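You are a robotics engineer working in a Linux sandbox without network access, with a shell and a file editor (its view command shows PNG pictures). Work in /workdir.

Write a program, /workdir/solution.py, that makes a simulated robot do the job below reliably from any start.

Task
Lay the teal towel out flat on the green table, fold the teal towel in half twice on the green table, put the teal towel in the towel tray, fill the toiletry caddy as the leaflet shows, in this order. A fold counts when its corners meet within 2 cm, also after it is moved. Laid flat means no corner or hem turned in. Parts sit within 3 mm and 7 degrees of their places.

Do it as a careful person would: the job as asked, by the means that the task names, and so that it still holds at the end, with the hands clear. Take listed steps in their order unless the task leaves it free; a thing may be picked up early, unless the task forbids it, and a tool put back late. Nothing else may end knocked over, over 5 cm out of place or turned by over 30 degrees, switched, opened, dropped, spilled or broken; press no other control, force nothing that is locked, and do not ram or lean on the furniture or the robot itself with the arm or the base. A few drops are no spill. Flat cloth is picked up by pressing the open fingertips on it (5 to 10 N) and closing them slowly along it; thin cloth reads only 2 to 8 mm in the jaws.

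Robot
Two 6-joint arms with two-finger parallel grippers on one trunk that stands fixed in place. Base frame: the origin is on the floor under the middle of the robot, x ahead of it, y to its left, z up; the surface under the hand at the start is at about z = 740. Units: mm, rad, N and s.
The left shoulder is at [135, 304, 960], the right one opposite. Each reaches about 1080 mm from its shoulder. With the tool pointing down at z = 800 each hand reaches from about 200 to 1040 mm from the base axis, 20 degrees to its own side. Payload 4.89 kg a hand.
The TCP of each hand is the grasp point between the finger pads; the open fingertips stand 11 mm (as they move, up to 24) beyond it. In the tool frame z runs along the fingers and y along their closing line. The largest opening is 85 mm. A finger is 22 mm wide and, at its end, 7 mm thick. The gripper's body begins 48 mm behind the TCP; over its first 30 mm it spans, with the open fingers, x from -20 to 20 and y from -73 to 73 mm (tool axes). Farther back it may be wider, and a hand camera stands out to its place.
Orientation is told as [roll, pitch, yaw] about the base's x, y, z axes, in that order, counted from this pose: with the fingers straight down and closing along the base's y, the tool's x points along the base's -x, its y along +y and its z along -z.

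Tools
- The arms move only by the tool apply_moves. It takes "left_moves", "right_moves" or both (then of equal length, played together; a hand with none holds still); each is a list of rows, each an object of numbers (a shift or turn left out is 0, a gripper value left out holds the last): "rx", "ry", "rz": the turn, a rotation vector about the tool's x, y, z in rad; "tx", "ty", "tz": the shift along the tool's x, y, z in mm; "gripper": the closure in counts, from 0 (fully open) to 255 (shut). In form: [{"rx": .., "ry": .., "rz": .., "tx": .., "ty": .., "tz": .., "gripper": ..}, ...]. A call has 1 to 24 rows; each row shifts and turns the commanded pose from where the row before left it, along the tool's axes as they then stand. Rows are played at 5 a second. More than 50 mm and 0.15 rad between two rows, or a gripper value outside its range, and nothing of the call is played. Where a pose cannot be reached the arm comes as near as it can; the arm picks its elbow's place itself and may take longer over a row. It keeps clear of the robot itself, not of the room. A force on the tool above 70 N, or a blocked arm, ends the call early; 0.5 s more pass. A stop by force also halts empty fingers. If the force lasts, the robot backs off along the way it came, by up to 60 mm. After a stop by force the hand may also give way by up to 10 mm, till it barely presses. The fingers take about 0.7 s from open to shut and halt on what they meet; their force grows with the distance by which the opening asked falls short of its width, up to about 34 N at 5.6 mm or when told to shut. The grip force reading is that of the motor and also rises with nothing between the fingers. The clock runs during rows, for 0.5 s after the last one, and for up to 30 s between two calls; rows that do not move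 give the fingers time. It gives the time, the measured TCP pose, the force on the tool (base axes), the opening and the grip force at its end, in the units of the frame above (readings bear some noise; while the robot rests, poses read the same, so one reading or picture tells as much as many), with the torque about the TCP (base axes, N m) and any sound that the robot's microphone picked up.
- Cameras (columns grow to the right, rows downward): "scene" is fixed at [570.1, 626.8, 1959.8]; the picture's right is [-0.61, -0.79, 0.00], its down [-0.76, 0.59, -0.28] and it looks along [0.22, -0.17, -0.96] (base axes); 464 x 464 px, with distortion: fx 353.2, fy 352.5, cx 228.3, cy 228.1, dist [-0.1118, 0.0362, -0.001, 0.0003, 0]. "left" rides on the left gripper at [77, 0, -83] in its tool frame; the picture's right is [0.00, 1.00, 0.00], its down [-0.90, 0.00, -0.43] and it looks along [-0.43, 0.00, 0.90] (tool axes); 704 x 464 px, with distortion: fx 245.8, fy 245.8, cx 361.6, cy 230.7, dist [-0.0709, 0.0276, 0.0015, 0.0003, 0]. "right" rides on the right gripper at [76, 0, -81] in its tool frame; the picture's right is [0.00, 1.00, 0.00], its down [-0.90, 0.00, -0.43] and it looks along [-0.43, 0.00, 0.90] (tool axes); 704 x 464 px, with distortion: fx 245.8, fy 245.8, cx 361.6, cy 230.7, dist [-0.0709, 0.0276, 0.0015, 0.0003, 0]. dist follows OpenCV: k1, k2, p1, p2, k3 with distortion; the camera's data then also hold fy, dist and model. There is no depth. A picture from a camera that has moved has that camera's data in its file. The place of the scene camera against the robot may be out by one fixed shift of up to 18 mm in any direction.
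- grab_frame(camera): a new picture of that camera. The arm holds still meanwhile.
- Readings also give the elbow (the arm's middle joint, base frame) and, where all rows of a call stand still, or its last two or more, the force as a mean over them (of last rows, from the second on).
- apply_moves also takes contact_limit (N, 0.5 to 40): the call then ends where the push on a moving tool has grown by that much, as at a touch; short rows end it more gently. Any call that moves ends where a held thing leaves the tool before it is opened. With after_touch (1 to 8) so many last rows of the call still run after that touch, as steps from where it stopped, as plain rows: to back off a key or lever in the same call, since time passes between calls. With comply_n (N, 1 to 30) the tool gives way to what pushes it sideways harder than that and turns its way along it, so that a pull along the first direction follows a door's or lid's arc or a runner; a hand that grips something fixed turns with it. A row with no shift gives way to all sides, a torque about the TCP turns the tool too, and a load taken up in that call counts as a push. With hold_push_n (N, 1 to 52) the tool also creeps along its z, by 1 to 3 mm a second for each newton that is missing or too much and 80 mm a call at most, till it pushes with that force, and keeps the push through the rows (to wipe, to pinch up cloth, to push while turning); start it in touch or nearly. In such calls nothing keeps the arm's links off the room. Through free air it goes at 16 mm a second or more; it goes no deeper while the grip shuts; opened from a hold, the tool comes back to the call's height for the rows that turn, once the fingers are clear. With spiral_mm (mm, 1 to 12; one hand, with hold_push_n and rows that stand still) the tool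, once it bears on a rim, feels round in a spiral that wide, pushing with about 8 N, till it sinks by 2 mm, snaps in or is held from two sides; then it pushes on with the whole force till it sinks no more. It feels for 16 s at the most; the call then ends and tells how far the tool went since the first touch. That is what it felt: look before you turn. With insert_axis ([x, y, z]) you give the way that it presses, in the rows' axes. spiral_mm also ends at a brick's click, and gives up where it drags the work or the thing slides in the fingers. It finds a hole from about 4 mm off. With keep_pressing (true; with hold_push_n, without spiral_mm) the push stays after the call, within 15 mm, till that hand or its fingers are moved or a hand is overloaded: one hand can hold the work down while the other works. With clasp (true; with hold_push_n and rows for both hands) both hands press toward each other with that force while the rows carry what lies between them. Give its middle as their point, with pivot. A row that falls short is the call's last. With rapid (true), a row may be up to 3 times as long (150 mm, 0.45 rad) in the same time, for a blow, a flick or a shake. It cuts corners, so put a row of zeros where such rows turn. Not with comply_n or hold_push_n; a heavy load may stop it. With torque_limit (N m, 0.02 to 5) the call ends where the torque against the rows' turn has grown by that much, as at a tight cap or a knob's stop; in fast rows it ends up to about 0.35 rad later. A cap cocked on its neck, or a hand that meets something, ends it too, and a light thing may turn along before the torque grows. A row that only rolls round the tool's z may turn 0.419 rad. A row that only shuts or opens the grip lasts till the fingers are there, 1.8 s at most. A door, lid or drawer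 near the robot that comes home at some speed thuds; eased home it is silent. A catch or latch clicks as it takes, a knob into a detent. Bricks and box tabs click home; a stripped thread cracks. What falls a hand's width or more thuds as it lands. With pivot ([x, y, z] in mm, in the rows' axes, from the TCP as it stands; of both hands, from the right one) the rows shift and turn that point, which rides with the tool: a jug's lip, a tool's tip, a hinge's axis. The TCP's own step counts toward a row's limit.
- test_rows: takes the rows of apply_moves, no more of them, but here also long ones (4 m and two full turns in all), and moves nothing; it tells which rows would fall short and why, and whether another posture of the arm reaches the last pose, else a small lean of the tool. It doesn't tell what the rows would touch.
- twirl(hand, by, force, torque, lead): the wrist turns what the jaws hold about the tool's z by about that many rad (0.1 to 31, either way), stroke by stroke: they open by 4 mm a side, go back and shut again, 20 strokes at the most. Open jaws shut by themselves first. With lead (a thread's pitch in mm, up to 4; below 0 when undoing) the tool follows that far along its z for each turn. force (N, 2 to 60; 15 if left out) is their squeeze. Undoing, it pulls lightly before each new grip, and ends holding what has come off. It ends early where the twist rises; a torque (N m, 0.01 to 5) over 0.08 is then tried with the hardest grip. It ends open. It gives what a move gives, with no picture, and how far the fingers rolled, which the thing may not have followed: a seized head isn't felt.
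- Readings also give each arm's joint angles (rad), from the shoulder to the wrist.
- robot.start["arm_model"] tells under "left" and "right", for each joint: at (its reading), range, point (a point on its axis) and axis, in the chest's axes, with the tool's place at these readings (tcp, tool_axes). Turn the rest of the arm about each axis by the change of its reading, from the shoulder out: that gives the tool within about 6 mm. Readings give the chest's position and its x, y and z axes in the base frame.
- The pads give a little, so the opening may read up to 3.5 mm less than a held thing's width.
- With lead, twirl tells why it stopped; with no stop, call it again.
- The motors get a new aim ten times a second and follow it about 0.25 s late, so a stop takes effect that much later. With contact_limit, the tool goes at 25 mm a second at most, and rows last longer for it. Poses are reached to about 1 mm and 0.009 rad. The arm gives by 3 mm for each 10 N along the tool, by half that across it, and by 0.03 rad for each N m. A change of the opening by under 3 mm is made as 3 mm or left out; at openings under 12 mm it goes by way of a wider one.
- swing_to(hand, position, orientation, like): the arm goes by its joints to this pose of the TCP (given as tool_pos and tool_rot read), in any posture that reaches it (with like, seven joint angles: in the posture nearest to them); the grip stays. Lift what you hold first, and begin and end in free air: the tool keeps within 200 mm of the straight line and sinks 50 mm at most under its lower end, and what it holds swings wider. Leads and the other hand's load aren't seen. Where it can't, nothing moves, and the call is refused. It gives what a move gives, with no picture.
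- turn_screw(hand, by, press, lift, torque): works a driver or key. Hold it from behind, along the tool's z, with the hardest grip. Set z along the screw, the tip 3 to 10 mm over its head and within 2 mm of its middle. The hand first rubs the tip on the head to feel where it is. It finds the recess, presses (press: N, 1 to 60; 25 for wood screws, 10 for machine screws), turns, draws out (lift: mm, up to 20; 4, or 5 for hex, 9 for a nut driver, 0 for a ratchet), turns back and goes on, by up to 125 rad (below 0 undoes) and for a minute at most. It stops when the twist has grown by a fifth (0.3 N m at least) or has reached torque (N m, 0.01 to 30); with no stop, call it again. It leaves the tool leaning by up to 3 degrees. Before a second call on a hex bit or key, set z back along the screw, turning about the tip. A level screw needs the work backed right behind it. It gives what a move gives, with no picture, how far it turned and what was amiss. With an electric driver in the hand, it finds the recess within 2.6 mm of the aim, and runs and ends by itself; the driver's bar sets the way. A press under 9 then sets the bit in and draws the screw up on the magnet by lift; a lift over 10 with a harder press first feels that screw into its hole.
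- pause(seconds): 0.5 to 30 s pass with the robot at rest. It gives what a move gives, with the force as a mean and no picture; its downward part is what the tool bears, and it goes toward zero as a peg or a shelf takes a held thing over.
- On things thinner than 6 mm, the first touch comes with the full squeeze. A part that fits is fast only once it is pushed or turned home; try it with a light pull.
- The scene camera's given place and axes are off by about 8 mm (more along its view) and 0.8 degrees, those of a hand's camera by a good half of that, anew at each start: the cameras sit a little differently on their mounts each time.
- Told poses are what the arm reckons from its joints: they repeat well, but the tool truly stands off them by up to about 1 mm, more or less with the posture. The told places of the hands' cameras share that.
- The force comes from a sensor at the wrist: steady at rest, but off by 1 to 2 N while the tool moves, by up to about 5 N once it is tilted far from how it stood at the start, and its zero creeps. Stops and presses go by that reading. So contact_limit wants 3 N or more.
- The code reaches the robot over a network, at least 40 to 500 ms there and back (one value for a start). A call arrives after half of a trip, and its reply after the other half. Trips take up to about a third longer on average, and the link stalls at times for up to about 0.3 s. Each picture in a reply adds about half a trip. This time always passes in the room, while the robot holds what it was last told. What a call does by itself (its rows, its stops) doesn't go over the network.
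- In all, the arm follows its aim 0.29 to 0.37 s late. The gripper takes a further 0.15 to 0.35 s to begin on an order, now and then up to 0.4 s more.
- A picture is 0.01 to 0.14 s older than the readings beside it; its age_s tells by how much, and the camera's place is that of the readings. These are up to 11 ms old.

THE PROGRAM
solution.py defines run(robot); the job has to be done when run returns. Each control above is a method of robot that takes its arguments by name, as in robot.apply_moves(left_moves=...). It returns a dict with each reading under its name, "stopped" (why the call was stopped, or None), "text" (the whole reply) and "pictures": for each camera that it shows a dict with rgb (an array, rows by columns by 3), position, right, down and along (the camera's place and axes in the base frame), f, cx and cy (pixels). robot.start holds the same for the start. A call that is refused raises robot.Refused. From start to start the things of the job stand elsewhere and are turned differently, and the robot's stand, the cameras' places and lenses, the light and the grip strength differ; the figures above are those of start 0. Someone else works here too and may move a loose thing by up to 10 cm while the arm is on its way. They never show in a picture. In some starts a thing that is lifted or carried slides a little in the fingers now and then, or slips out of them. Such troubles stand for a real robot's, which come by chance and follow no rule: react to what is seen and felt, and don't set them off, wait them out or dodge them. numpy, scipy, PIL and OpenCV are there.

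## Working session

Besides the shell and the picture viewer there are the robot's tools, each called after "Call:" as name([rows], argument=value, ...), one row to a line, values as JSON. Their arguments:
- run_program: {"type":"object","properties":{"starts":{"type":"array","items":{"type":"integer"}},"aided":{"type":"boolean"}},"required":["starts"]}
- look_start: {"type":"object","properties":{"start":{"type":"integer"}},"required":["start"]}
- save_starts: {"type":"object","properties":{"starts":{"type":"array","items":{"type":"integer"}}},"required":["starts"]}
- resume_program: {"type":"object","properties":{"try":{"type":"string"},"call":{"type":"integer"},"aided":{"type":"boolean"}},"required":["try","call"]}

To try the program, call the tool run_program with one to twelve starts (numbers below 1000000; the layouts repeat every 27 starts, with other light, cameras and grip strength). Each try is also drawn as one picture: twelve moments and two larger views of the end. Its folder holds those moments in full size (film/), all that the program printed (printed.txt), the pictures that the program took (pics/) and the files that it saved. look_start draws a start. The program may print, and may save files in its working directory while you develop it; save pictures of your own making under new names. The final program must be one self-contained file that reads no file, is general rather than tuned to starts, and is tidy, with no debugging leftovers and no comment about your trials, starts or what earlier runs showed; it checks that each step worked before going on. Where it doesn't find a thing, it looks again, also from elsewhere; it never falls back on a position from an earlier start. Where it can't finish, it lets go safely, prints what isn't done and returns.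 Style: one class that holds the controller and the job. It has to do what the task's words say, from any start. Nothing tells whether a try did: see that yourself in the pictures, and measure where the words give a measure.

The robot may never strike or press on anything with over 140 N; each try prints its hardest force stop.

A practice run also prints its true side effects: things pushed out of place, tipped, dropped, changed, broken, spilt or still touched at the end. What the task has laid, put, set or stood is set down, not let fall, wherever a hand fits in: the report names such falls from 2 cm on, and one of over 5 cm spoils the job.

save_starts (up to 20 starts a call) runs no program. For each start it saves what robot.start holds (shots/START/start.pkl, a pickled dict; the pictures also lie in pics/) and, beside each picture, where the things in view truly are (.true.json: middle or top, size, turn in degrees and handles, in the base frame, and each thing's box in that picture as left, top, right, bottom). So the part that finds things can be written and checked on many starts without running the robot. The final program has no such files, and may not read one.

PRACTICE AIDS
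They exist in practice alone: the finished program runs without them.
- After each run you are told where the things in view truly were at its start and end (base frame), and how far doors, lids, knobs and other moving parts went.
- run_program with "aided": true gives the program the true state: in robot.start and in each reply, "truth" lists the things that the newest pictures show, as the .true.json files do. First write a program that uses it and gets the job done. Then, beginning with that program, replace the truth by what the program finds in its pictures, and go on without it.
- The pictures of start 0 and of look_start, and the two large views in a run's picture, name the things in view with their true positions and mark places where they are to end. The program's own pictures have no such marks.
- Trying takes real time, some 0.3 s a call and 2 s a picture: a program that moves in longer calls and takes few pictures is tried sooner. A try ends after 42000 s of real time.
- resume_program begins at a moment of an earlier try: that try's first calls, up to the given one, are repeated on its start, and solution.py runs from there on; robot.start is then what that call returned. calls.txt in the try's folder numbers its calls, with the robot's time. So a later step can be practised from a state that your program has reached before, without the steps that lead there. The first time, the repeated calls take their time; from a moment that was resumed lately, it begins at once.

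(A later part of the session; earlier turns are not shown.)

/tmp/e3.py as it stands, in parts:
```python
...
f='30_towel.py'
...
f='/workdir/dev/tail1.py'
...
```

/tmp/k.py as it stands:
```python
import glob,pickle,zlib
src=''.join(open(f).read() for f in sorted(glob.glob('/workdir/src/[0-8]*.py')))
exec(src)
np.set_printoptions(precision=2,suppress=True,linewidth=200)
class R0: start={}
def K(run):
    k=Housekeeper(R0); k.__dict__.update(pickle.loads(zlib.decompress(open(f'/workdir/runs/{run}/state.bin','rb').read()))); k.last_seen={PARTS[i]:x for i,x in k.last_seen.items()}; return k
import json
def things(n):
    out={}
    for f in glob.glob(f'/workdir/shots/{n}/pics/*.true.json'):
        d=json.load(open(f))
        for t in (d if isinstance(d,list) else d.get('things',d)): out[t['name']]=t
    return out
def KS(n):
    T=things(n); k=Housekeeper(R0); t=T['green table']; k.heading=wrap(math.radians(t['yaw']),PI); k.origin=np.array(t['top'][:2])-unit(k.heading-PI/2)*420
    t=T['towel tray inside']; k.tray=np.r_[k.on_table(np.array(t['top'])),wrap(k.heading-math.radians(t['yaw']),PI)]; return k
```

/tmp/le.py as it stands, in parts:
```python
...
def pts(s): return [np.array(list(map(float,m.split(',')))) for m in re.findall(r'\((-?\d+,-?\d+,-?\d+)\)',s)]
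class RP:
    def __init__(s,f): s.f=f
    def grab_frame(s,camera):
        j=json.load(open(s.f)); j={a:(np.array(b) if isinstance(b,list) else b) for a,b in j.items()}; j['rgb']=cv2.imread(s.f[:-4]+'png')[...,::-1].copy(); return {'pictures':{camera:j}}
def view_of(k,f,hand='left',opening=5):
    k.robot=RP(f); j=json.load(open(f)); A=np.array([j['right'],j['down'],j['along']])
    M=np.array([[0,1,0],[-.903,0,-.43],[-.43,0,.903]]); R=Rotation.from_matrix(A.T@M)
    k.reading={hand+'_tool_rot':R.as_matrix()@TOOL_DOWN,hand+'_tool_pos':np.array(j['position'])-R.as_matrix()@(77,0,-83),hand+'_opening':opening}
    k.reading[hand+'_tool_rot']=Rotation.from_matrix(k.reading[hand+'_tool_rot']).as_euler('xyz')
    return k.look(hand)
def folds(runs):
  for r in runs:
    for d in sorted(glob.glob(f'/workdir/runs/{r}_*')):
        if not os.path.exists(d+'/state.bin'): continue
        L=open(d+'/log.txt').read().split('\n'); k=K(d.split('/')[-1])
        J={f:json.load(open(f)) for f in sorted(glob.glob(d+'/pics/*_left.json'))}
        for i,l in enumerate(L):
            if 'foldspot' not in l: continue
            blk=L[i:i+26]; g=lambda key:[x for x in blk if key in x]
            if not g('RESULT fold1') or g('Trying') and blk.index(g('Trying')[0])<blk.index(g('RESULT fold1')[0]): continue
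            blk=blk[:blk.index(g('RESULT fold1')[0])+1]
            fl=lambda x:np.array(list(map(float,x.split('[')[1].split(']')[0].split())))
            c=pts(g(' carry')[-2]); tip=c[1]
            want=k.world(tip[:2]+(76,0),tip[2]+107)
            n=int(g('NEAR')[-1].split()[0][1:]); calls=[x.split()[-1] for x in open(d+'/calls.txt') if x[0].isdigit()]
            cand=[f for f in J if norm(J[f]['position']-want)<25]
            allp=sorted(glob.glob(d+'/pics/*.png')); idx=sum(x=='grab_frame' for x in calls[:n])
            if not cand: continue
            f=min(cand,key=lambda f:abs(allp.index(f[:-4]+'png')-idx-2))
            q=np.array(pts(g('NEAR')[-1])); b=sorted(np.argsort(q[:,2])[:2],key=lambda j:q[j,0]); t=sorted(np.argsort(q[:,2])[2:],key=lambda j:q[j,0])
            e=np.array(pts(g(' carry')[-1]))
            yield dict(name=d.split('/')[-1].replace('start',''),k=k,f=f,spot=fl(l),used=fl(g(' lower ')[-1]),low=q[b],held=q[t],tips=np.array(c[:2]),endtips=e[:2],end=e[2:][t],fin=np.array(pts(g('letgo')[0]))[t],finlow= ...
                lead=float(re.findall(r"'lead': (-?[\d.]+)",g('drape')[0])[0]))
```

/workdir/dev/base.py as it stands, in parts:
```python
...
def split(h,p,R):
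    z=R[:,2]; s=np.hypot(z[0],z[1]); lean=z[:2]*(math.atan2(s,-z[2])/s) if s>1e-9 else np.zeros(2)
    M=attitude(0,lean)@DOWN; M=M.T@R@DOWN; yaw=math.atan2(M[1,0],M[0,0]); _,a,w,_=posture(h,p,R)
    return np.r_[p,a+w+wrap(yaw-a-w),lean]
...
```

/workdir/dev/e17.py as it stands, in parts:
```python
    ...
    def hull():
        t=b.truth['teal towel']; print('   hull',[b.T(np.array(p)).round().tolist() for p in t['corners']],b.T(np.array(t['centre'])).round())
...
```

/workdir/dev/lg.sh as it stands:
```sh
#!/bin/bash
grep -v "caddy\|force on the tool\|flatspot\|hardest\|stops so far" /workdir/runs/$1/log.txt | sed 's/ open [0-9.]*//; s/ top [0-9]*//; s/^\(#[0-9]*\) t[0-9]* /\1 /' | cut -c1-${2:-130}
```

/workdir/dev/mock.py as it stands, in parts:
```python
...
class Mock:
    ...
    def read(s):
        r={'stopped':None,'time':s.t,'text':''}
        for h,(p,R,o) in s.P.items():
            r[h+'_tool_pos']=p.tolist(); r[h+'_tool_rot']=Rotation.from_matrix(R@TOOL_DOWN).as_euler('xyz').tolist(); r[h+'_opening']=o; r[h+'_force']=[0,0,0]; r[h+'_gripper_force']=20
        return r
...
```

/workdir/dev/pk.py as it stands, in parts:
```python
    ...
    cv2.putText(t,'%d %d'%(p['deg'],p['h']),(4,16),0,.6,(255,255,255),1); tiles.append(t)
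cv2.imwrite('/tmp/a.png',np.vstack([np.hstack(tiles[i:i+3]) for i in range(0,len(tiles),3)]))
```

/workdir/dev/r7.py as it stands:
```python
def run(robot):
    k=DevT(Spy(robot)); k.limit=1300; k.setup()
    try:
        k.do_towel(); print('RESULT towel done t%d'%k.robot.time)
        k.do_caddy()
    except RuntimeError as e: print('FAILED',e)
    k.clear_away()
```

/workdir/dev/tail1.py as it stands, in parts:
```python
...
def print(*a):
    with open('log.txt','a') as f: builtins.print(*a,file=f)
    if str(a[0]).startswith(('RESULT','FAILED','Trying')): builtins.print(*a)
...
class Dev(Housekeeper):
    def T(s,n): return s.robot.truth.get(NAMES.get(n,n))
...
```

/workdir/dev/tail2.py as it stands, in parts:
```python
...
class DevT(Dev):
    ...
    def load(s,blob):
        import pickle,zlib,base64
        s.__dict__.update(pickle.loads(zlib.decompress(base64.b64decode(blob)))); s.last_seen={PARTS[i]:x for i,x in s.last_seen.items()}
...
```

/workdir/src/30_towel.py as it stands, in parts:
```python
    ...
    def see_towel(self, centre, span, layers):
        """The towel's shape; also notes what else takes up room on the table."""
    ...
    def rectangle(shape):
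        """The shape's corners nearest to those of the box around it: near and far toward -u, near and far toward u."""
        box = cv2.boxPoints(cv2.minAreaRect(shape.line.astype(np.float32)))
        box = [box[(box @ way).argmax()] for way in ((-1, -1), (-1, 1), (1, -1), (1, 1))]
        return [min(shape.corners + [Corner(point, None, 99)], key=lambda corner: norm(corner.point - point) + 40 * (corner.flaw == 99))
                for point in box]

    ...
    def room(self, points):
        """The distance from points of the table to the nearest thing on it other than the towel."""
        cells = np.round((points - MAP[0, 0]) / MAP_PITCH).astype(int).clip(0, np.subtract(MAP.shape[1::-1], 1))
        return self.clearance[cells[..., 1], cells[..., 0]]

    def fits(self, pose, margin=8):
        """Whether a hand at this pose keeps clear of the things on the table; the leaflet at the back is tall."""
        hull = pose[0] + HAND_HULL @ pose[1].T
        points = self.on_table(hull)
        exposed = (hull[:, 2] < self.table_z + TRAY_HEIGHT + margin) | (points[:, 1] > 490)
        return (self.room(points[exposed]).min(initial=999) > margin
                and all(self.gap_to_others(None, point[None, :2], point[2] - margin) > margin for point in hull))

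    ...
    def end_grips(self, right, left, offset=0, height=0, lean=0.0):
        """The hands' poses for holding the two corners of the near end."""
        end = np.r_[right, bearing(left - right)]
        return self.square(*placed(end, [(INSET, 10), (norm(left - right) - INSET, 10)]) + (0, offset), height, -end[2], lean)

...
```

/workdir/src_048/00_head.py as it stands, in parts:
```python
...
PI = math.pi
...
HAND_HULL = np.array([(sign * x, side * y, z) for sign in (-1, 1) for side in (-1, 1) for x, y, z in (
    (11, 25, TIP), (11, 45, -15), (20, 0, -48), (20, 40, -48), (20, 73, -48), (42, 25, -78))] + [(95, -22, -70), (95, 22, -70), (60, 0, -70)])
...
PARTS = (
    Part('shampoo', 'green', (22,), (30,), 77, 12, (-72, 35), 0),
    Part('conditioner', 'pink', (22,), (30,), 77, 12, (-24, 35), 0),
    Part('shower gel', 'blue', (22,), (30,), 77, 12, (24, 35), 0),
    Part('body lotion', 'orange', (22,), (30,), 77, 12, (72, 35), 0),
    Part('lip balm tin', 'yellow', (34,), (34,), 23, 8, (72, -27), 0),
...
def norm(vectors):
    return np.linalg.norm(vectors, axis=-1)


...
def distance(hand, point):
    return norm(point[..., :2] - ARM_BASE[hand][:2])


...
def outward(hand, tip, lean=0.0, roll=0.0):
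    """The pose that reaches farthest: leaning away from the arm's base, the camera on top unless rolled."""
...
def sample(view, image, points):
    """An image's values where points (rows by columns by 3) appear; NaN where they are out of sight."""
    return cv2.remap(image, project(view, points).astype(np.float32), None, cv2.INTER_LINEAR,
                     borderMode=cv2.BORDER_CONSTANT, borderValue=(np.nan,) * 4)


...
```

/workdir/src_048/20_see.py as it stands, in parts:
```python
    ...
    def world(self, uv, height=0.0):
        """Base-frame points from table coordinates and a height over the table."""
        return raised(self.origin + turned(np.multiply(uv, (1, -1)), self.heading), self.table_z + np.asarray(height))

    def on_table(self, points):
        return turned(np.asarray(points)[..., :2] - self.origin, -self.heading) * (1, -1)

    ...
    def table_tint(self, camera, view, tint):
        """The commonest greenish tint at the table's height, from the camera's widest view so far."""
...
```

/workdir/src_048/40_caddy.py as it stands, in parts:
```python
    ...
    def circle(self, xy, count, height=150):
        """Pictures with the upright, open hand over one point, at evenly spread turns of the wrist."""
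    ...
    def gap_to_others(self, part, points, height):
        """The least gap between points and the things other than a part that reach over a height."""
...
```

```bash
cd /workdir; python3 dev/oo.py 049 | grep -v " fold$" | cut -c1-150
```

```text
049_start28
 #42 op0.26  Pl2.4 e3 Rc25 o2.4 Lc(134,244,278,353) T397 !the towel slipped from t
 #69 op0.54  Pl5.9 e7 Rc15 o3.5 Lc(38,206,359,438) T497 flap[254, 348] Pl5.7 T274
 #109 op0.98  flat
 #214 op0.33  Pl5.9 e339 e9 Rc25 o3.5 Lc(222,237,250,261) T273 flap[17, 179]
 #246 op0.37  Pl5.9 e56 Rc12 o3.2 Lc(166,178,294,295) T333 flap[7, 215]
 #271 op0.36  Pl4.1 e340 e5 Rc16 o4.1 Lc(220,229,276,277) T275 flap[13, 226]
 #303 op0.36  Pl6.8 e4 Rc23 o1.9 Lc(129,196,301,353) T418 flap[225, 341]
 #329 op0.65  Pl4.3 e8 Rc16 o2.4 Lc(136,147,277,329) T356 flap[166, 233]
 #355 op0.43  Pl4.3 e11 Rc19 o2.4 Lc(111,203,288,353) T380 flap[127, 307]
 #381 op0.41  Pl5.1 e42 Rc17 o3.5 Lc(89,240,297,357) T388 flap[185, 200]
 #407 op0.42  Pl12.7 e12 Rc32 o2.4 Lc(31,132,282,324) T353 flap[240, 374]
 #435 op0.55  Pl8.4 e4 Rc19 o2.4 Lc(151,188,190,308) T354 flap[220, 354]
 #463 op0.35  Pl2.4 e5 Rc25 o2.7 Lc(130,163,341,345) T394 flap[60, 233]
049_start30
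 #42 op0.26  Pl4.9 e5 Rc25 o2.1 Lc(23,205,373,447) T497 flap[209, 355] Pl3.5 T253
 #83 op0.98  flat
 #195 op0.68  Pl6.3 e15 Rc33 o2.8 Lc(36,227,323,425) T482 flap[234, 337] Pl4.5 T248
 #235 op0.96  Prl5.2/4.9
 #253 op1.0  flat
049_start33
 #42 op0.26  Pl4.5 e1 Rc22 o2.4 Lc(25,199,380,447) T498 flap[243, 342] Pl2.4 T265
 #83 op0.96  Prl2.4/1.9
 #101 op1.0  Pl1.9 e4 Rc23 o1.9 Lc(52,254,370,461) !the towel slipped from t
 #131 op0.32  Pl4.5 e5 Rc15 o1.9 Lc(27,242,326,428) T496 flap[258, 382] Pl5.6 T276
 #171 op0.99  flat
 #283 op0.39  Pl3.2 e3 Rc16 o2.4 Lc(15,267,344,472) T499 flap[263, 375] Pl2.9 T269
 #323 op0.99  flat
 #390 op0.27  Pl7.7 e346 e4 Rc20 o2.4 Lc(184,229,237,244) T278 flap[70, 215]
 #423 op0.4  Pl4.8 e10 Rc39 o1.6 Lc(42,240,366,451) T501 !the towel slipped from t
049_start35
 #42 op0.26  Pl4.7 e5 Rc22 o2.2 Lc(25,208,380,452) T497 flap[214, 355] Pl2.5 T252
 #83 op0.98  flat
 #204 op0.95  Prl4.0/4.0
 #222 op1.0  flat
 #287 op0.27  Pl8.3 e325 e50 Rc16 o2.9 Lc(198,216,242,251) T252 flap[221, 327]
 #320 op0.44  Pl8.6 e7 Rc18 o3.2 Lc(98,100,250,364) T397 flap[226, 382]
 #346 op0.62  Pl4.3 e61 Rc39 o4.7 Lc(47,224,346,360) T424 flap[160, 374]
 #375 op0.54  Pl4.0 e3 Rc19 o2.9 Lc(31,216,369,453) T499 flap[242, 369] Pl4.3 T252
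 #415 op0.98  flat
049_start39
 #42 op0.26  Pl6.5 e4 Rc26 o1.9 Lc(24,209,379,452) T499 flap[212, 358] Pl2.9 T242
 #83 op0.98  flat
 #109 op0.5  Pl6.5 e5 Rc6 o3.6 Lc(85,250,268,377) T460 flap[237, 369]
 #139 op0.47  Pl4.1 e14 Rc34 o2.4 Lc(38,220,366,445) T497 flap[226, 341] Pl6.7 T257
 #179 op0.98  flat
 #305 op0.9  Prl6.5/6.5
 #323 op1.0  flat
 #429 op0.31  Pl7.2 e3 Rc25 o2.4 Lc(133,241,283,348) T384 flap[238, 362]
 #455 op0.57  Pl6.5 e5 Rc25 o2.4 Lc(41,221,362,443) T499 flap[235, 372] Pl4.1 T270
 #495 op0.98  flat
049_start40
 #42 op0.26  Pl5.2 e3 Rc25 o2.0 Lc(25,207,378,453) T496 flap[214, 357] Pl5.2 T251
 #83 op0.97  Prl8.0/4.0
 #101 op1.0  flat
 #129 op0.52  Pl4.8 e2 Rc16 o2.0 Lc(169,219,323,345) T402 !the towel slipped from t
 #156 op0.26  Pl6.8 e8 Rc32 o2.0 Lc(96,260,297,394) T439 flap[153, 237] Pl5.2 T256
 #196 op0.96  flat
 #302 op0.34  Pl6.8 e4 Rc23 o2.4 Lc(115,240,279,353) T394 flap[256, 363]
 #328 op0.56  Pl4.4 e57 Rc71 o2.8 Lc(39,212,366,391) T460 flap[191, 355] Pl4.0 T224
 #368 op0.97  Pl5.2 e4 Rc25 o2.4 Lc(40,237,352,451) T499 flap[229, 369] Pl4.0 T250
 #409 op0.99  flat
049_start42
 #42 op0.26  Pl4.8 e10 Rc13 o2.5 Lc(23,205,373,445) T497 flap[221, 366] Pl5.1 T265
 #83 op0.99  flat
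049_start45
 #42 op0.26  Pl7.3 e6 e8 Rc22 o2.6 Lc(24,235,355,457) T492 flap[215, 369] Pl4.0 T253
 #93 op0.98  flat
 #200 op0.62  Pl5.6 e11 e5 Rc12 o2.6 Lc(36,251,360,468) T499 flap[219, 381] Pl4.0 T253
 #250 op0.69  Pl5.9 e7 Rc27 o2.3 Lc(45,234,373,466) T500 flap[250, 361] Pl4.0 T260
 #297 op0.95  Pl3.6 e4 Rc28 o2.3 Lc(40,249,373,468) T499 flap[249, 349] Pl5.6 T265
 #338 op0.98  flat
 #444 op0.33  Pl7.9 e6 Rc6 o2.6 Lc(105,124,284,295) T325 flap[6, 256]
049_start46
 #42 op0.26  Pl6.6 e4 Rc21 o2.3 Lc(27,213,378,452) T497 flap[219, 358] Pl7.0 T246
 #83 op0.98  flat
 #204 op0.93  Prl5.9/4.7
 #222 op1.0  flat
 #343 op0.97  Pl4.3 e16 Rc39 o2.0 Lc(29,267,387,488) !the towel slipped from t
 #371 op0.44  Pl8.6 e5 Rc24 o2.7 Lc(48,189,398,463) T494 flap[239, 275] Pl6.2 T268
 #411 op0.95  Prl5.1/6.2
 #429 op1.0  flat
049_start47
 #42 op0.26  Pl0.0 !the fingers did not catc
 #60 op0.27  Pl6.5 e2 Rc23 o2.5 Lc(70,271,311,433) T468 flap[244, 363]
 #91 op0.54  Pl5.3 e2 Rc24 o2.5 Lc(41,218,364,450) T499 flap[247, 252] Pl4.0 T268
 #131 op0.98  flat
 #243 op0.62  Pl5.9 e40 e12 Rc12 o2.5 Lc(35,247,371,471) T499 flap[213, 386] Pl2.8 T252
 #294 op0.69  Pl4.3 e6 Rc10 o3.1 Lc(26,244,327,426) T489 flap[232, 379] Pl5.6 T261
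 #335 op0.8  Pl4.3 e1 Rc19 o2.5 Lc(29,250,332,433) T496 flap[215, 377]
 #366 op0.59  Pl5.9 e4 Rc26 o1.9 Lc(40,210,348,424) T496 flap[212, 361] Pl4.0 T256
 #406 op0.99  flat
049_start50
 #42 op0.26  Pl6.4 e3 e14 e6 Rc19 o3.6 Lc(27,206,380,454) T495 flap[199, 356] Pl4.8 T248
 #103 op0.62  Pl4.4 e12 Rc18 o2.8 Lc(44,251,376,468) T499 flap[253, 347] Pl4.0 T265
 #144 op0.96  Prl5.6/5.6
 #162 op1.0  flat
 #275 op0.36  Pl3.2 e11 Rc29 o2.0 Lc(42,247,365,465) T499 flap[237, 363] Pl6.4 T260
 #315 op0.96  Prl5.2/4.8
 #333 op1.0  flat
 #446 op0.52  Pl5.2 e21 Rc23 o2.8 Lc(46,221,356,447) T478 flap[207, 364] Pl5.2 T241
 #486 op0.99  flat
049_start53
 #42 op0.26  Pl4.8 e26 Rc22 o2.7 Lc(26,202,378,454) T483 flap[185, 356] Pl2.7 T240
 #83 op0.85  Pl6.1 e31 Rc30 o3.1 Lc(45,248,370,425) T489 flap[217, 335] Pl5.1 T240
 #124 op0.93  Pl4.4 e25 !the towel slipped from t
 #149 op0.25  Pl9.9 e5 Rc16 o2.0 Lc(76,153,254,279) T292 flap[44, 158]
 #175 op0.29  Pl4.4 e5 Rc27 o2.0 Lc(26,220,362,468) T500 flap[217, 356] Pl6.1 T246
 #215 op0.99  flat
 #230 op1.0  flat
 #361 op0.78  Pl4.8 e14 Rc34 o2.4 Lc(27,255,362,470) T498 flap[223, 372] Pl8.2 T256
 #402 op0.98  flat
 #468 op0.2  Pl3.1 e146 Rc137 o4.4 Lc(4,12,270,275) T364 flap[144, 309]
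 #495 op0.33  Pl7.5 e5 Rc25 o2.0 Lc(87,110,270,289) T322 flap[30, 241]
```

```bash
cd /workdir; awk '/^#214/{f=1} f' runs/049_start28/log.txt | grep -A1 -E "SEE|pinch" | grep -E "SEE|area|pinch" | cut -c1-190 | head -32
```

```text
#214 t552 SEE (-88,251,3) (-96,232,9) (165,294,4) (158,299,10) open 0.33 top 40
      area 0.306 box (185,338) room 4 (-7,179)f5 (-96,235)f4 (-160,389)f91 (-175,414)f42 (142,279)f11
#218 t572 pinch l(-75,275,14) o5.9 | x67 l0.00
#246 t652 SEE (-229,405,26) (-244,401,5) (-166,177,3) (-114,217,2) open 0.37 top 37
      area 0.354 box (234,270) room -3 (-166,180)f3 (-243,404)f9 (-208,435)f13 (21,347)f10 (50,227)f4
#250 t672 pinch l(11,248,9) o5.9 | x61 l0.00
#271 t733 SEE (-241,402,38) (-242,388,15) (-62,160,3) (-68,214,3) open 0.36 top 40
      area 0.341 box (200,342) room -4 (-62,162)f4 (-167,246)f12 (-241,423)f23
#275 t753 pinch l(5,292,15) o4.1 | x63 l0.00
#303 t831 SEE (-253,410,19) (-257,387,24) (-96,147,17) (-103,169,2) open 0.36 top 40
      area 0.341 box (205,314) room -3 (-93,148)f8 (-258,395)f19 (-251,425)f21 (14,221)f14 (-41,185)f25
#307 t851 pinch l(-49,251,13) o6.8 | x64 l0.00
#329 t911 SEE (-232,409,9) (-74,53,5) (188,150,9) (-45,224,3) open 0.65 top 35
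      area 0.641 box (304,420) room -3 (-74,54)f4 (-231,417)f24 (147,116)f11
#333 t926 pinch l(-95,326,9) o4.3 | x70 l0.00
#355 t983 SEE (26,401,13) (-146,141,3) (-224,408,12) (-74,292,22) open 0.43 top 43
      area 0.393 box (284,289) room -3 (-146,142)f4 (-219,414)f18 (-9,340)f20 (17,313)f24 (21,337)f11 (32,394)f14 (97,299)f21 (109,266)f22 (21,183)f23
#359 t999 pinch l(-103,340,8) o4.3 | x71 l0.00
#381 t1058 SEE (-199,397,6) (36,101,35) (117,355,3) (-111,261,3) open 0.41 top 46
      area 0.378 box (230,376) room -7 (47,101)f16 (-98,222)f6 (-196,398)f29 (-178,417)f30 (117,342)f72 (161,268)f15 (130,221)f56 (110,209)f38 (106,198)f14 (67,136)f22 (63,129)f23
#385 t1078 pinch l(-101,336,9) o5.1 | x70 l0.00
#407 t1137 SEE (-1,249,21) (-176,180,3) (-254,395,8) (-85,220,39) open 0.42 top 46
      area 0.404 box (245,339) room -3 (-177,182)f5 (-253,405)f22 (-237,428)f22 (-43,379)f10 (45,327)f18 (104,286)f13 (109,275)f17 (98,209)f8
#411 t1153 pinch l(17,298,17) o12.7 | x-27 l0.00
#435 t1218 SEE (122,222,15) (-174,125,3) (-235,396,35) (60,119,3) open 0.55 top 54
      area 0.525 box (248,399) room -10 (-175,125)f6 (-232,407)f26 (-224,405)f19 (128,280)f22 (136,268)f20 (110,168)f18 (59,119)f5
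#439 t1235 pinch l(-104,320,9) o8.4 | x-19 l0.00
#463 t1302 SEE (-237,373,23) (41,98,9) (37,122,11) (-76,198,4) open 0.35 top 49
      area 0.325 box (183,402) room -9 (41,96)f6 (-80,206)f15 (-175,342)f19 (-212,386)f126 (111,146)f11
#467 t1318 pinch l(-97,322,16) o2.4 | x70 l0.00
```

```bash
cd /workdir; cat > dev/sees.py <<'E'
# sheet of ortho views at each SEE: sees.py RUN_startS [first call] [max]
exec(open('/tmp/le.py').read())
ims=[]
for a in sys.argv[1:]:
    run,*ns=a.split(':'); d='/workdir/runs/'+run; k=K(run)
    calls=[x.split()[-1] for x in open(d+'/calls.txt') if x[0].isdigit()]; allp=sorted(glob.glob(d+'/pics/*.png'),key=lambda f:int(f.split('/')[-1].split('_')[0]))
    L=open(d+'/log.txt').read().split('\n')
    for i,l in enumerate(L):
        if ' SEE ' not in l or l.split()[0][1:] not in ns[0].split(','): continue
        n=int(l.split()[0][1:]); idx=sum(c=='grab_frame' for c in calls[:n]); f=allp[idx+len(allp)-sum(c=='grab_frame' for c in calls)-1][:-3]+'json'
        v=view_of(k,f,opening=85); G=np.stack(np.meshgrid(np.arange(-300,220,2.),np.arange(520,-40,-2.)),-1)
        im=np.nan_to_num(sample(v,v['rgb'].astype(np.float32),k.world(G,5))).astype(np.uint8)[...,::-1].copy()
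        px=lambda q:(int((q[0]+300)/2),int((520-q[1])/2))
        for q in pts(l): cv2.circle(im,px(q),4,(0,0,255),1)
        p=next((x for x in L[i:i+8] if ' pinch ' in x),None)
        if p: [cv2.drawMarker(im,px(q),(0,255,255),cv2.MARKER_CROSS,9) for q in pts(p)]
        cv2.putText(im,run[9:]+' #%d'%n,(3,14),0,.45,(0,0,0)); ims.append(im)
while len(ims)%5: ims.append(ims[0]*0)
cv2.imwrite('/tmp/a.png',np.vstack([np.hstack(ims[i:i+5]) for i in range(0,len(ims),5)]))
E
python3 dev/sees.py 049_start28:214,246,271,303,329,355,381,407,435,463 049_start45:250,297 049_start47:294,335 049_start50:103 049_start53:83,124 049_start33:101 049_start40:368 049_start46:343
```

```text
(no output)
```

View /tmp/a.png

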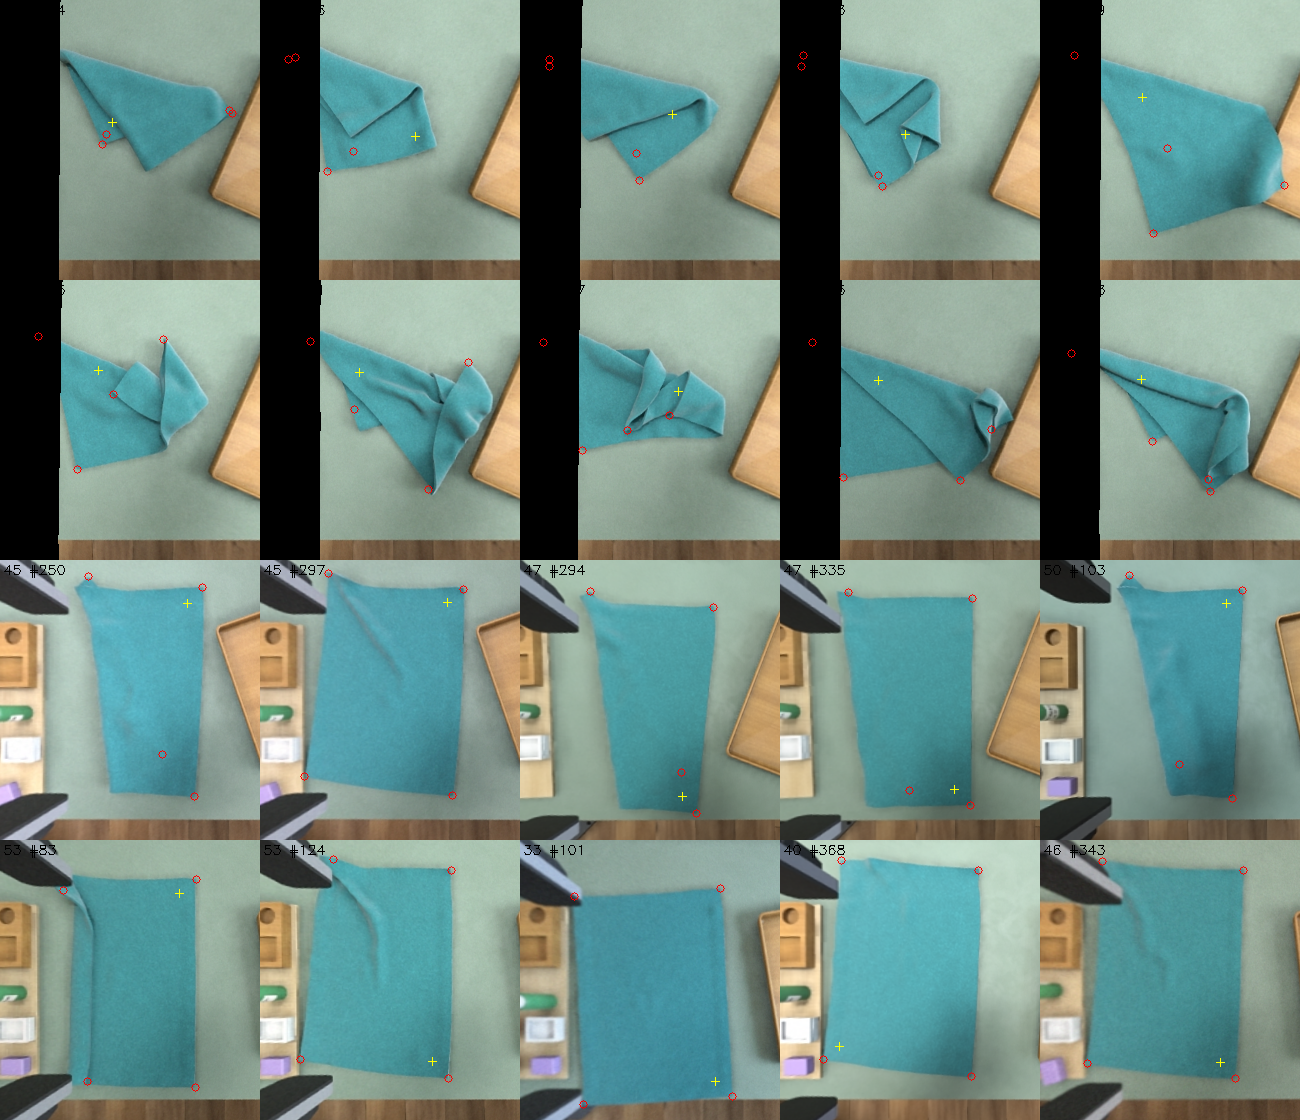

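```bash
cd /workdir; python3 - <<'E'
exec(open('/tmp/k.py').read())
for s in (28,30,33,35,39,40,42,45,46,47,50,53):
    k=K(f'049_start{s}'); T=things(s%27)
    N=dict(zip([p.name for p in PARTS],['shampoo bottle','conditioner bottle','shower gel bottle','body lotion bottle','lip balm tin','cotton bud pot','soap dish','pot lid','lavender soap']))
    print(s,k.tints['left'][1],[(p.name,'MISSING' if p not in k.last_seen else (k.on_table(k.last_seen[p][0]).round().tolist(),k.last_seen[p][1])) for p in PARTS if p not in k.last_seen or N[p.name] in T and norm(k.last_seen[p][0][:2]-T[N[p.name]]['centre'][:2])>12])
E
for a in 45:297 53:124 33:101 40:368 46:343; do grep -A1 "^#${a#*:} t[0-9]* SEE" runs/049_start${a%:*}/log.txt | cut -c1-170; done
```

```text
28 [-0.26  0.04  5.21] []
30 [-0.17 -0.04  5.46] []
33 [-0.15 -0.06  5.15] []
35 [-0.15 -0.08  5.4 ] []
39 [-0.11 -0.    5.34] []
40 [-0.07 -0.06  5.11] [('pot lid', 'MISSING')]
42 [-0.02 -0.05  5.44] []
45 [-0.1  -0.04  5.25] []
46 [-0.1  -0.1   5.23] []
47 [-0.13 -0.09  5.24] []
50 [-0.17 -0.05  5.23] []
53 [-0.13 -0.09  5.39] []
#297 t844 SEE (84,49,3) (106,461,13) (-164,493,9) (-211,88,3) open 0.95 top 21
      area 0.971 box (300,421) room 4 (-211,86)f6 (-165,499)f10 (106,468)f4 (85,48)f5
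#124 t316 SEE (-153,481,7) (-220,82,6) (76,44,5) (82,459,14) open 0.93 top 43
      area 0.960 box (301,424) room 4 (-224,79)f6 (-168,494)f10 (79,464)f4 (74,44)f3
#101 t281 SEE (-192,407,6) (-174,-9,2) (124,8,3) (100,423,8) open 1.0 top 8
      area 1.029 box (302,421) room 10 (-175,-7)f7 (-196,409)f8 (99,424)f5 (123,8)f3
#368 t954 SEE (82,47,3) (97,459,13) (-178,479,3) (-213,82,6) open 0.97 top 17
      area 0.993 box (300,422) room 3 (-216,80)f3 (-180,481)f4 (97,464)f6 (82,45)f5
#343 t837 SEE (-176,478,3) (-206,74,10) (90,43,4) (107,460,8) open 0.97 top 12
      area 0.992 box (301,422) room 4 (-210,71)f6 (-179,482)f12 (108,462)f5 (89,43)f5
```

```bash
cd /workdir; cat > /tmp/rs.py <<'E'
exec(open('/tmp/le.py').read())
def picfile(d,n):
    calls=[x.split()[-1] for x in open(d+'/calls.txt') if x[0].isdigit()]; allp=sorted(glob.glob(d+'/pics/*.png'),key=lambda f:int(f.split('/')[-1].split('_')[0]))
    idx=sum(c=='grab_frame' for c in calls[:n]); return [f[:-3]+'json' for f in allp[:idx+len(allp)-sum(c=='grab_frame' for c in calls)]]
def resee(run,upto):
    d='/workdir/runs/'+run; k=K(run); k.withdraw=lambda:None
    for l in open(d+'/log.txt'):
        if ' SEE ' not in l: continue
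        n=int(l.split()[0][1:]); fs=picfile(d,n)[-2:]
        k.overview=lambda *a:[view_of(k,f,opening=85) for f in fs]
        shape=k.see_towel((0,0),0,1)
        if n>=upto: return k,shape
E
python3 - <<'E'
exec(open('/tmp/rs.py').read())
ims=[]
for run,n in (('049_start28',246),('049_start45',297),('049_start53',124),('049_start40',368),('049_start46',343)):
    k,shape=resee(run,n)
    im=np.clip(k.clearance*3+60,0,255).astype(np.uint8); im[k.clearance<0]=0; ims.append(im[::-1][::2,::2])
    for c in shape.corners:
        p=c.point+44*c.inward; print(run,c.point,'room %.0f'%k.room(c.point),'Ldist %.0f Rdist %.0f'%(distance('left',k.world(p)),distance('right',k.world(c.point))),[k.fits(outward('left',k.world(p),0,r)) for r in (0,PI/2,-PI/2,PI)],'in %.0f'%cv2.pointPolygonTest(np.float32(shape.line), p.tolist(), True))
    if run[-2:]!='28':
        a,b,c,d=k.rectangle(shape); P=k.end_grips(a.point,c.point)['right']; hull=P[0]+HAND_HULL@P[1].T
        print(np.c_[k.on_table(hull),hull[:,2]-740,k.room(k.on_table(hull)),[k.gap_to_others(None,q[None,:2],q[2]) for q in hull]][[0,1,2,6,7,8,12,13,14,18,19,20]].round().tolist())
cv2.imwrite('/tmp/a.png',np.hstack(ims[:4]))
E
```

```text
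049_start28 [-165.74  179.95] room -2 Ldist 723 Rdist 876 [np.False_, np.False_, np.False_, np.False_] in 31
049_start28 [-242.51  403.53] room 2 Ldist 873 Rdist 838 [np.False_, np.False_, np.False_, np.False_] in 30
049_start28 [-208.43  434.57] room 2 Ldist 867 Rdist 880 [np.False_, np.False_, np.False_, np.False_] in 27
049_start28 [ 20.7  347.22] room 2 Ldist 873 Rdist 1080 [np.False_, np.False_, np.False_, np.False_] in 36
049_start28 [ 49.74 227.32] room 3 Ldist 826 Rdist 1093 [np.False_, np.False_, np.False_, np.False_] in 31
049_start45 [-211.44   86.34] room 3 Ldist 550 Rdist 963 [True, True, True, True] in 32
049_start45 [-164.35  498.07] room 80 Ldist 855 Rdist 1002 [True, True, True, True] in 27
049_start45 [106.01 468.05] room 82 Ldist 959 Rdist 1264 [True, True, True, True] in 31
049_start45 [85.19 47.92] room 149 Ldist 715 Rdist 1261 [True, True, True, True] in 31
[[-214.0, 76.0, -4.0, -2.0, 43.0], [-231.0, 60.0, 34.0, -18.0, 108.0], [-228.0, 107.0, 65.0, -15.0, 95.0], [-194.0, 121.0, -2.0, 22.0, 22.0], [-195.0, 142.0, 36.0, 21.0, 74.0], [-228.0, 107.0, 65.0, -15.0, 95.0], [-195.0, 67.0, 1.0, 20.0, 56.0], [-212.0, 51.0, 39.0, 3.0, 128.0], [-193.0, 91.0, 74.0, 21.0, 120.0], [-174.0, 113.0, 3.0, 40.0, 42.0], [-175.0, 134.0, 41.0, 41.0, 93.0], [-193.0, 91.0, 74.0, 21.0, 120.0]]
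049_start53 [-223.51   79.24] room 4 Ldist 543 Rdist 961 [True, True, True, True] in 32
049_start53 [-168.84  494.12] room 87 Ldist 852 Rdist 1006 [True, True, True, True] in 28
049_start53 [ 78.61 463.56] room 98 Ldist 944 Rdist 1245 [True, True, True, True] in 32
049_start53 [73.97 44.27] room 183 Ldist 710 Rdist 1259 [True, True, True, True] in 31
[[-226.0, 69.0, -3.0, -3.0, 7.0], [-243.0, 53.0, 34.0, 2.0, 60.0], [-239.0, 100.0, 65.0, -14.0, 101.0], [-206.0, 115.0, -2.0, 20.0, 20.0], [-206.0, 135.0, 36.0, 20.0, 78.0], [-239.0, 100.0, 65.0, -14.0, 101.0], [-207.0, 60.0, 1.0, 18.0, 27.0], [-223.0, 44.0, 39.0, 2.0, 81.0], [-204.0, 84.0, 74.0, 23.0, 126.0], [-187.0, 106.0, 3.0, 40.0, 39.0], [-187.0, 127.0, 41.0, 39.0, 97.0], [-204.0, 84.0, 74.0, 23.0, 126.0]]
049_start40 [-216.     79.03] room 4 Ldist 544 Rdist 962 [True, True, True, True] in 31
049_start40 [-179.97  480.72] room 66 Ldist 842 Rdist 985 [np.False_, True, True, True] in 31
049_start40 [ 97.14 464.12] room 84 Ldist 952 Rdist 1257 [True, True, True, True] in 30
049_start40 [81.81 45.12] room 139 Ldist 712 Rdist 1260 [True, True, True, True] in 30
[[-219.0, 69.0, -3.0, 2.0, 19.0], [-235.0, 53.0, 34.0, -3.0, 111.0], [-232.0, 100.0, 66.0, -15.0, 102.0], [-199.0, 114.0, -2.0, 21.0, 20.0], [-199.0, 135.0, 36.0, 25.0, 79.0], [-232.0, 100.0, 66.0, -15.0, 102.0], [-199.0, 60.0, 1.0, 20.0, 39.0], [-215.0, 44.0, 39.0, 5.0, 131.0], [-196.0, 84.0, 74.0, 24.0, 126.0], [-179.0, 106.0, 3.0, 40.0, 40.0], [-179.0, 127.0, 41.0, 41.0, 97.0], [-196.0, 84.0, 74.0, 24.0, 126.0]]
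049_start46 [-209.84   71.07] room 3 Ldist 535 Rdist 958 [True, True, True, True] in 30
049_start46 [-179.12  481.6 ] room 92 Ldist 837 Rdist 976 [True, True, True, True] in 28
049_start46 [107.53 462.5 ] room 93 Ldist 951 Rdist 1257 [True, True, True, True] in 29
049_start46 [89.23 42.75] room 153 Ldist 706 Rdist 1256 [True, True, True, True] in 32
[[-213.0, 61.0, -3.0, -3.0, 28.0], [-228.0, 45.0, 35.0, -4.0, 118.0], [-226.0, 92.0, 66.0, -14.0, 118.0], [-193.0, 107.0, -2.0, 20.0, 20.0], [-193.0, 128.0, 36.0, 20.0, 100.0], [-226.0, 92.0, 66.0, -14.0, 118.0], [-193.0, 52.0, 2.0, 18.0, 46.0], [-209.0, 36.0, 39.0, 10.0, 138.0], [-190.0, 77.0, 74.0, 23.0, 145.0], [-173.0, 98.0, 3.0, 39.0, 40.0], [-174.0, 119.0, 41.0, 39.0, 119.0], [-190.0, 77.0, 74.0, 23.0, 145.0]]
```

View /tmp/a.png

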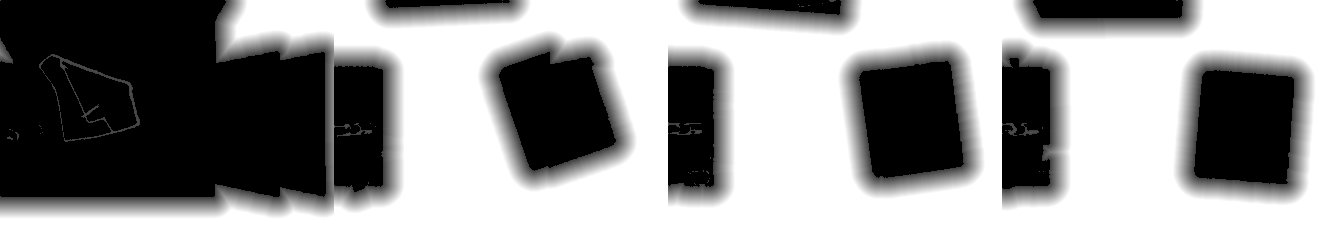

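```bash
cd /workdir; for s in 35 40 45 46 50 53 33; do echo $s $(grep flatspot runs/049_start$s/log.txt | sed 's/.*flatspot//' | uniq | tr -d '\n' | tr -s ' '); done; awk '/^#1(1[0-9]|2[0-4]) /' runs/049_start53/log.txt | cut -c1-170
```

```text
35 [-176. 46. 0.] [-179. 46. 0.] [-176. 46. 0.] [-179. 46. 0.] [-176. 46. 0.]
40 [-191. 46. 0.] [-194. 46. 0.] [-191. 46. 0.] [-194. 46. 0.] [-191. 46. 0.] [-194. 46. 0.]
45 [-188. 46. 0.] [-191. 46. 0.]
46 [-185. 46. 0.] [-188. 46. 0.] [-185. 46. 0.]
50 [-188. 46. 0.]
53 [-200. 46. 0.]
33 [-182. 28. 0.]
#111 t286 pinch l(-74,181,4) o5.1 | x-69 l0.00
#112 t291  carry l(65,141,456) r(-145,141,459) | (-146,138,489) (-222,107,134) (53,147,65) (83,140,456) open 0.11 top 499
#112 t291   flatspot [-200.   46.    0.]
#113 t294  carry r(-157,-77,425) OFF(-13,-25,-1) l(77,-86,424) F6 | (-167,-70,451) (-181,-21,94) (35,-44,38) (95,-90,424) open 0.11 top 458
#114 t296  tauten 234 -> 240 (-173,-73,452) (-212,-77,91) (13,-93,34) (83,-88,420) open 0.1 top 460
#115 t301  carry r(-153,215,105) l(80,216,104) | (-140,211,131) (-246,-25,-60) (38,-27,-128) (88,214,100) open 0.56 top 142
#116 t301   drape {'lead': -33.9, 'width': 234.0}
#117 t304  carry r(-156,398,12) l(78,432,12) | (-142,396,38) (-219,80,6) (77,45,5) (88,431,9) open 0.85 top 48
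#119 t307  letgo (-153,481,7) (-220,82,6) (76,44,5) (82,459,14) open 0.93 top 43
#124 t316 SEE (-153,481,7) (-220,82,6) (76,44,5) (82,459,14) open 0.93 top 43
```

```bash
cd /workdir; cat > /tmp/tn.py <<'E'
exec(open('/tmp/rs.py').read())
for s in sys.argv[1:]:
    d=f'/workdir/runs/049_start{s}'; k=K(d.split('/')[-1]); k.tints['left']=(0,np.float32([-.13,-.1,5.2])); old=None; out=[]
    for f in picfile(d,10000):
        if not f.endswith('left.json'): continue
        j=json.load(open(f)); rgb=cv2.GaussianBlur(cv2.imread(f[:-4]+'png')[...,::-1].astype(np.float32),(0,0),.7)
        v=dict(j,position=np.array(j['position']),axes=np.array([j['right'],j['down'],j['along']]))
        t=k.table_tint('left',v,np.log(rgb+6)@np.float32([[1,0,0],[-1,-1,1],[0,1,0]]))
        if old is None or (t!=old).any(): out.append('%s n%d %s z%.1f'%(f.split('/')[-1][:3],k.tints['left'][0],t,j['along'][2]))
        old=t
    print(s,' | '.join(out))
E
python3 /tmp/tn.py 28 39 42 40 30 33
```

```text
28 000 n299 [-0.12 -0.09  5.23] z-0.9 | 023 n302 [-0.12 -0.09  5.28] z-0.9 | 031 n385 [-0.12 -0.08  5.29] z-0.6 | 052 n392 [-0.12 -0.09  5.22] z-0.9 | 054 n430 [-0.12 -0.09  5.23] z-0.9 | 214 n463 [-0.09 -0.07  5.03] z0.2
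39 000 n453 [-0.18 -0.05  5.36] z-0.9 | 031 n481 [-0.18 -0.05  5.34] z-0.6 | 046 n498 [-0.18 -0.06  5.34] z-0.9 | 296 n525 [-0.16 -0.04  5.24] z0.2 | 448 n597 [-0.16 -0.04  5.32] z0.2
42 000 n412 [-0.13 -0.13  5.17] z-0.9 | 189 n473 [-0.06 -0.07  4.89] z0.2
40 000 n361 [-0.11 -0.08  5.47] z-0.9 | 030 n505 [-0.11 -0.08  5.37] z-0.6
30 000 n371 [-0.16 -0.05  5.52] z-0.9 | 046 n378 [-0.16 -0.05  5.46] z-0.9 | 052 n381 [-0.17 -0.05  5.3 ] z-0.9 | 054 n382 [-0.17 -0.04  5.46] z-0.9 | 425 n421 [-0.16 -0.05  5.5 ] z-0.9 | 553 n422 [-0.16 -0.05  5.47] z-0.9 | 574 n423 [-0.16 -0.05  5.42] z-0.9
33 000 n234 [-0.16 -0.05  5.15] z-0.9 | 023 n241 [-0.15 -0.05  5.22] z-0.9 | 034 n270 [-0.15 -0.06  5.14] z-0.6 | 039 n272 [-0.15 -0.06  5.15] z-0.9 | 046 n294 [-0.15 -0.05  5.13] z-0.9 | 441 n321 [-0.15 -0.06  5.15] z-0.9
```

```bash
cd /workdir; awk '/faced body lotion/{f=1} f' runs/049_start50/log.txt | grep -v "  caddy True" | cut -c1-170 | head -60; for s in 39 42; do echo; tail -12 runs/049_start$s/log.txt | cut -c1-170; done
```

```text
faced body lotion 9 yaw 2.0
#772 t1740 inspect lip balm tin [390.7 243.9 762.7  -0. ]  (array([ -1.3,  -2.1, -14.3]), 146.0, 27)
#775 t1746   settle 2 [0.1 0.3 0.3]
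#776 t1746  take False check [ 2.5 -1.2] 0.46 at [-0.1 -0.4 37. ] open 48.4 0.1
#791 t1772 inspect lip balm tin [390.7 243.6 762.7  -0. ]  (array([ -1.3,  -2.4, -14.3]), 146.0, 27)
#793 t1777   settle 1 [-0.2 -0.1  0. ]
#794 t1777  take False check [ 2.4 -1. ] 0.46 at [ 0.3  0.1 37.3] open 48.4 0.0
#809 t1803 inspect lip balm tin [390.7 243.6 762.7  -0. ]  (array([ -1.3,  -2.4, -14.3]), 146.0, 27)
#812 t1809   settle 2 [ 0.3 -0.   0.6]
#813 t1809  take False check [ 2.7 -1.1] 0.50 at [-0.3  0.1 36.7] open 48.4 0.2
#828 t1835 inspect lip balm tin [390.7 243.6 762.7  -0. ]  (array([ -1.3,  -2.4, -14.3]), 146.0, 27)
#832 t1843   settle 3 [-0.3 -0.2  0.6]
#833 t1843  take False check [ 2.4 -0.9] 0.54 at [ 0.4  0.2 36.7] open 48.4 0.1
#848 t1869 inspect lip balm tin [390.7 243.5 762.7  -0. ]  (array([ -1.3,  -2.5, -14.3]), 146.0, 27)
RESULT nudge lip balm tin
#848 t1869  preslide (255,142,28) (242,140,24) (246,137,18) (254,136,11) open 0.27 top 36
#854 t1884  slid (255,142,28) (242,140,24) (246,137,18) (254,136,11) open 0.27 top 36
#854 t1884  nudged by [25.  0.  0.  0.]
#867 t1905 inspect lip balm tin [403.7 233.3 762.7   0. ]  (array([ -1.3,  -2.7, -16.3]), 145.0, 35)
#869 t1912   settle 1 [ 0.1 -0.  -0.2]
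#870 t1912  take False check [ 3.5 -2.1] 0.46 at [-0.2  0.  37.5] open 48.0 0.0
#885 t1937 inspect lip balm tin [403.8 233.4 762.7   0. ]  (array([ -1.2,  -2.6, -16.3]), 145.0, 35)
#888 t1944   settle 2 [ 0.3 -0.1  0.1]
#889 t1944  take False check [ 3.7 -2.2] 0.50 at [-0.3  0.1 37.2] open 48.0 0.1
#904 t1970 inspect lip balm tin [403.7 233.2 762.7   0. ]  (array([ -1.3,  -2.8, -16.3]), 145.0, 35)
#908 t1977   settle 3 [-0.2 -0.2 -0.3]
#909 t1977  take False check [ 3.8 -1.8] 0.50 at [ 0.2  0.1 37.6] open 48.0 0.1
FAILED the lip balm tin did not go into its place

#804 t1931 inspect lip balm tin [463.3 105.2 771.9   0. ]  (array([ 0.3,  0.2, -0.1]), 67.0, 0)
#808 t1939   settle 3 [ 0.2  0.3 -0.7]
#811 t1943  take True check [-0.1 -0.3] 0.83 at [-0.1  0.1 15.6] open 34.3 17.4
#814 t1948   caddy True 0.94 [ 0.   0.2 -0.   0.1]
#818 t1955   settle 3 [ 0.3 -0.3  0.2]
#819 t1958  seat True foot over caddy top -9.7 xy [-0.2  0.4] F [0.5, -0.2, 1.0] open 34.3
#829 t1977   caddy True 0.87 [ 0.2 -0.4 -0.   0. ]
#837 t1995   caddy True 0.85 [-0.1  0.1 -0.   0.1]
#845 t2012   caddy True 0.78 [ 0.  -0.1 -0.  -0. ]
#853 t2031   caddy True 0.78 [-0.   0.1  0.  -0.1]
#861 t2051   caddy True 0.78 [ 0. -0.  0. -0.]
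FAILED the cotton bud pot was not found

#194 t428 SEE (285,89,29) (268,84,21) (269,85,15) (273,89,9) open 0.27 top 39
      area 0.231 box (150,207) room -51 (267,86)f6 (210,280)f5 (341,319)f25 (367,261)f7 (411,135)f8
#194 t428 fold2T True box(150,207) t428 (285,89,29) (268,84,21) (269,85,15) (273,89,9) open 0.27 top 39
RESULT fold2T True box(150,207) t428 max 17 (-5,-4,6) (-6,-4,12) (11,0,20)
#198 t432 tray [303.9 239.   26.6] (array([302.6, 240.2]), 27.207587365755217)
RESULT towel done t432
#206 t452   caddy True 0.95 [-0.  -0.1 -0.   0. ]
#223 t483   caddy True 0.88 [ 0.3 -0.2 -0.  -0.1]
#231 t503   caddy True 0.87 [-0.1  0.2  0.  -0.1]
#248 t545   caddy True 0.90 [ 0.   0.1 -0.   0. ]
#256 t576   caddy True 0.89 [-0.  0.  0. -0.]
FAILED the shampoo was not found
```

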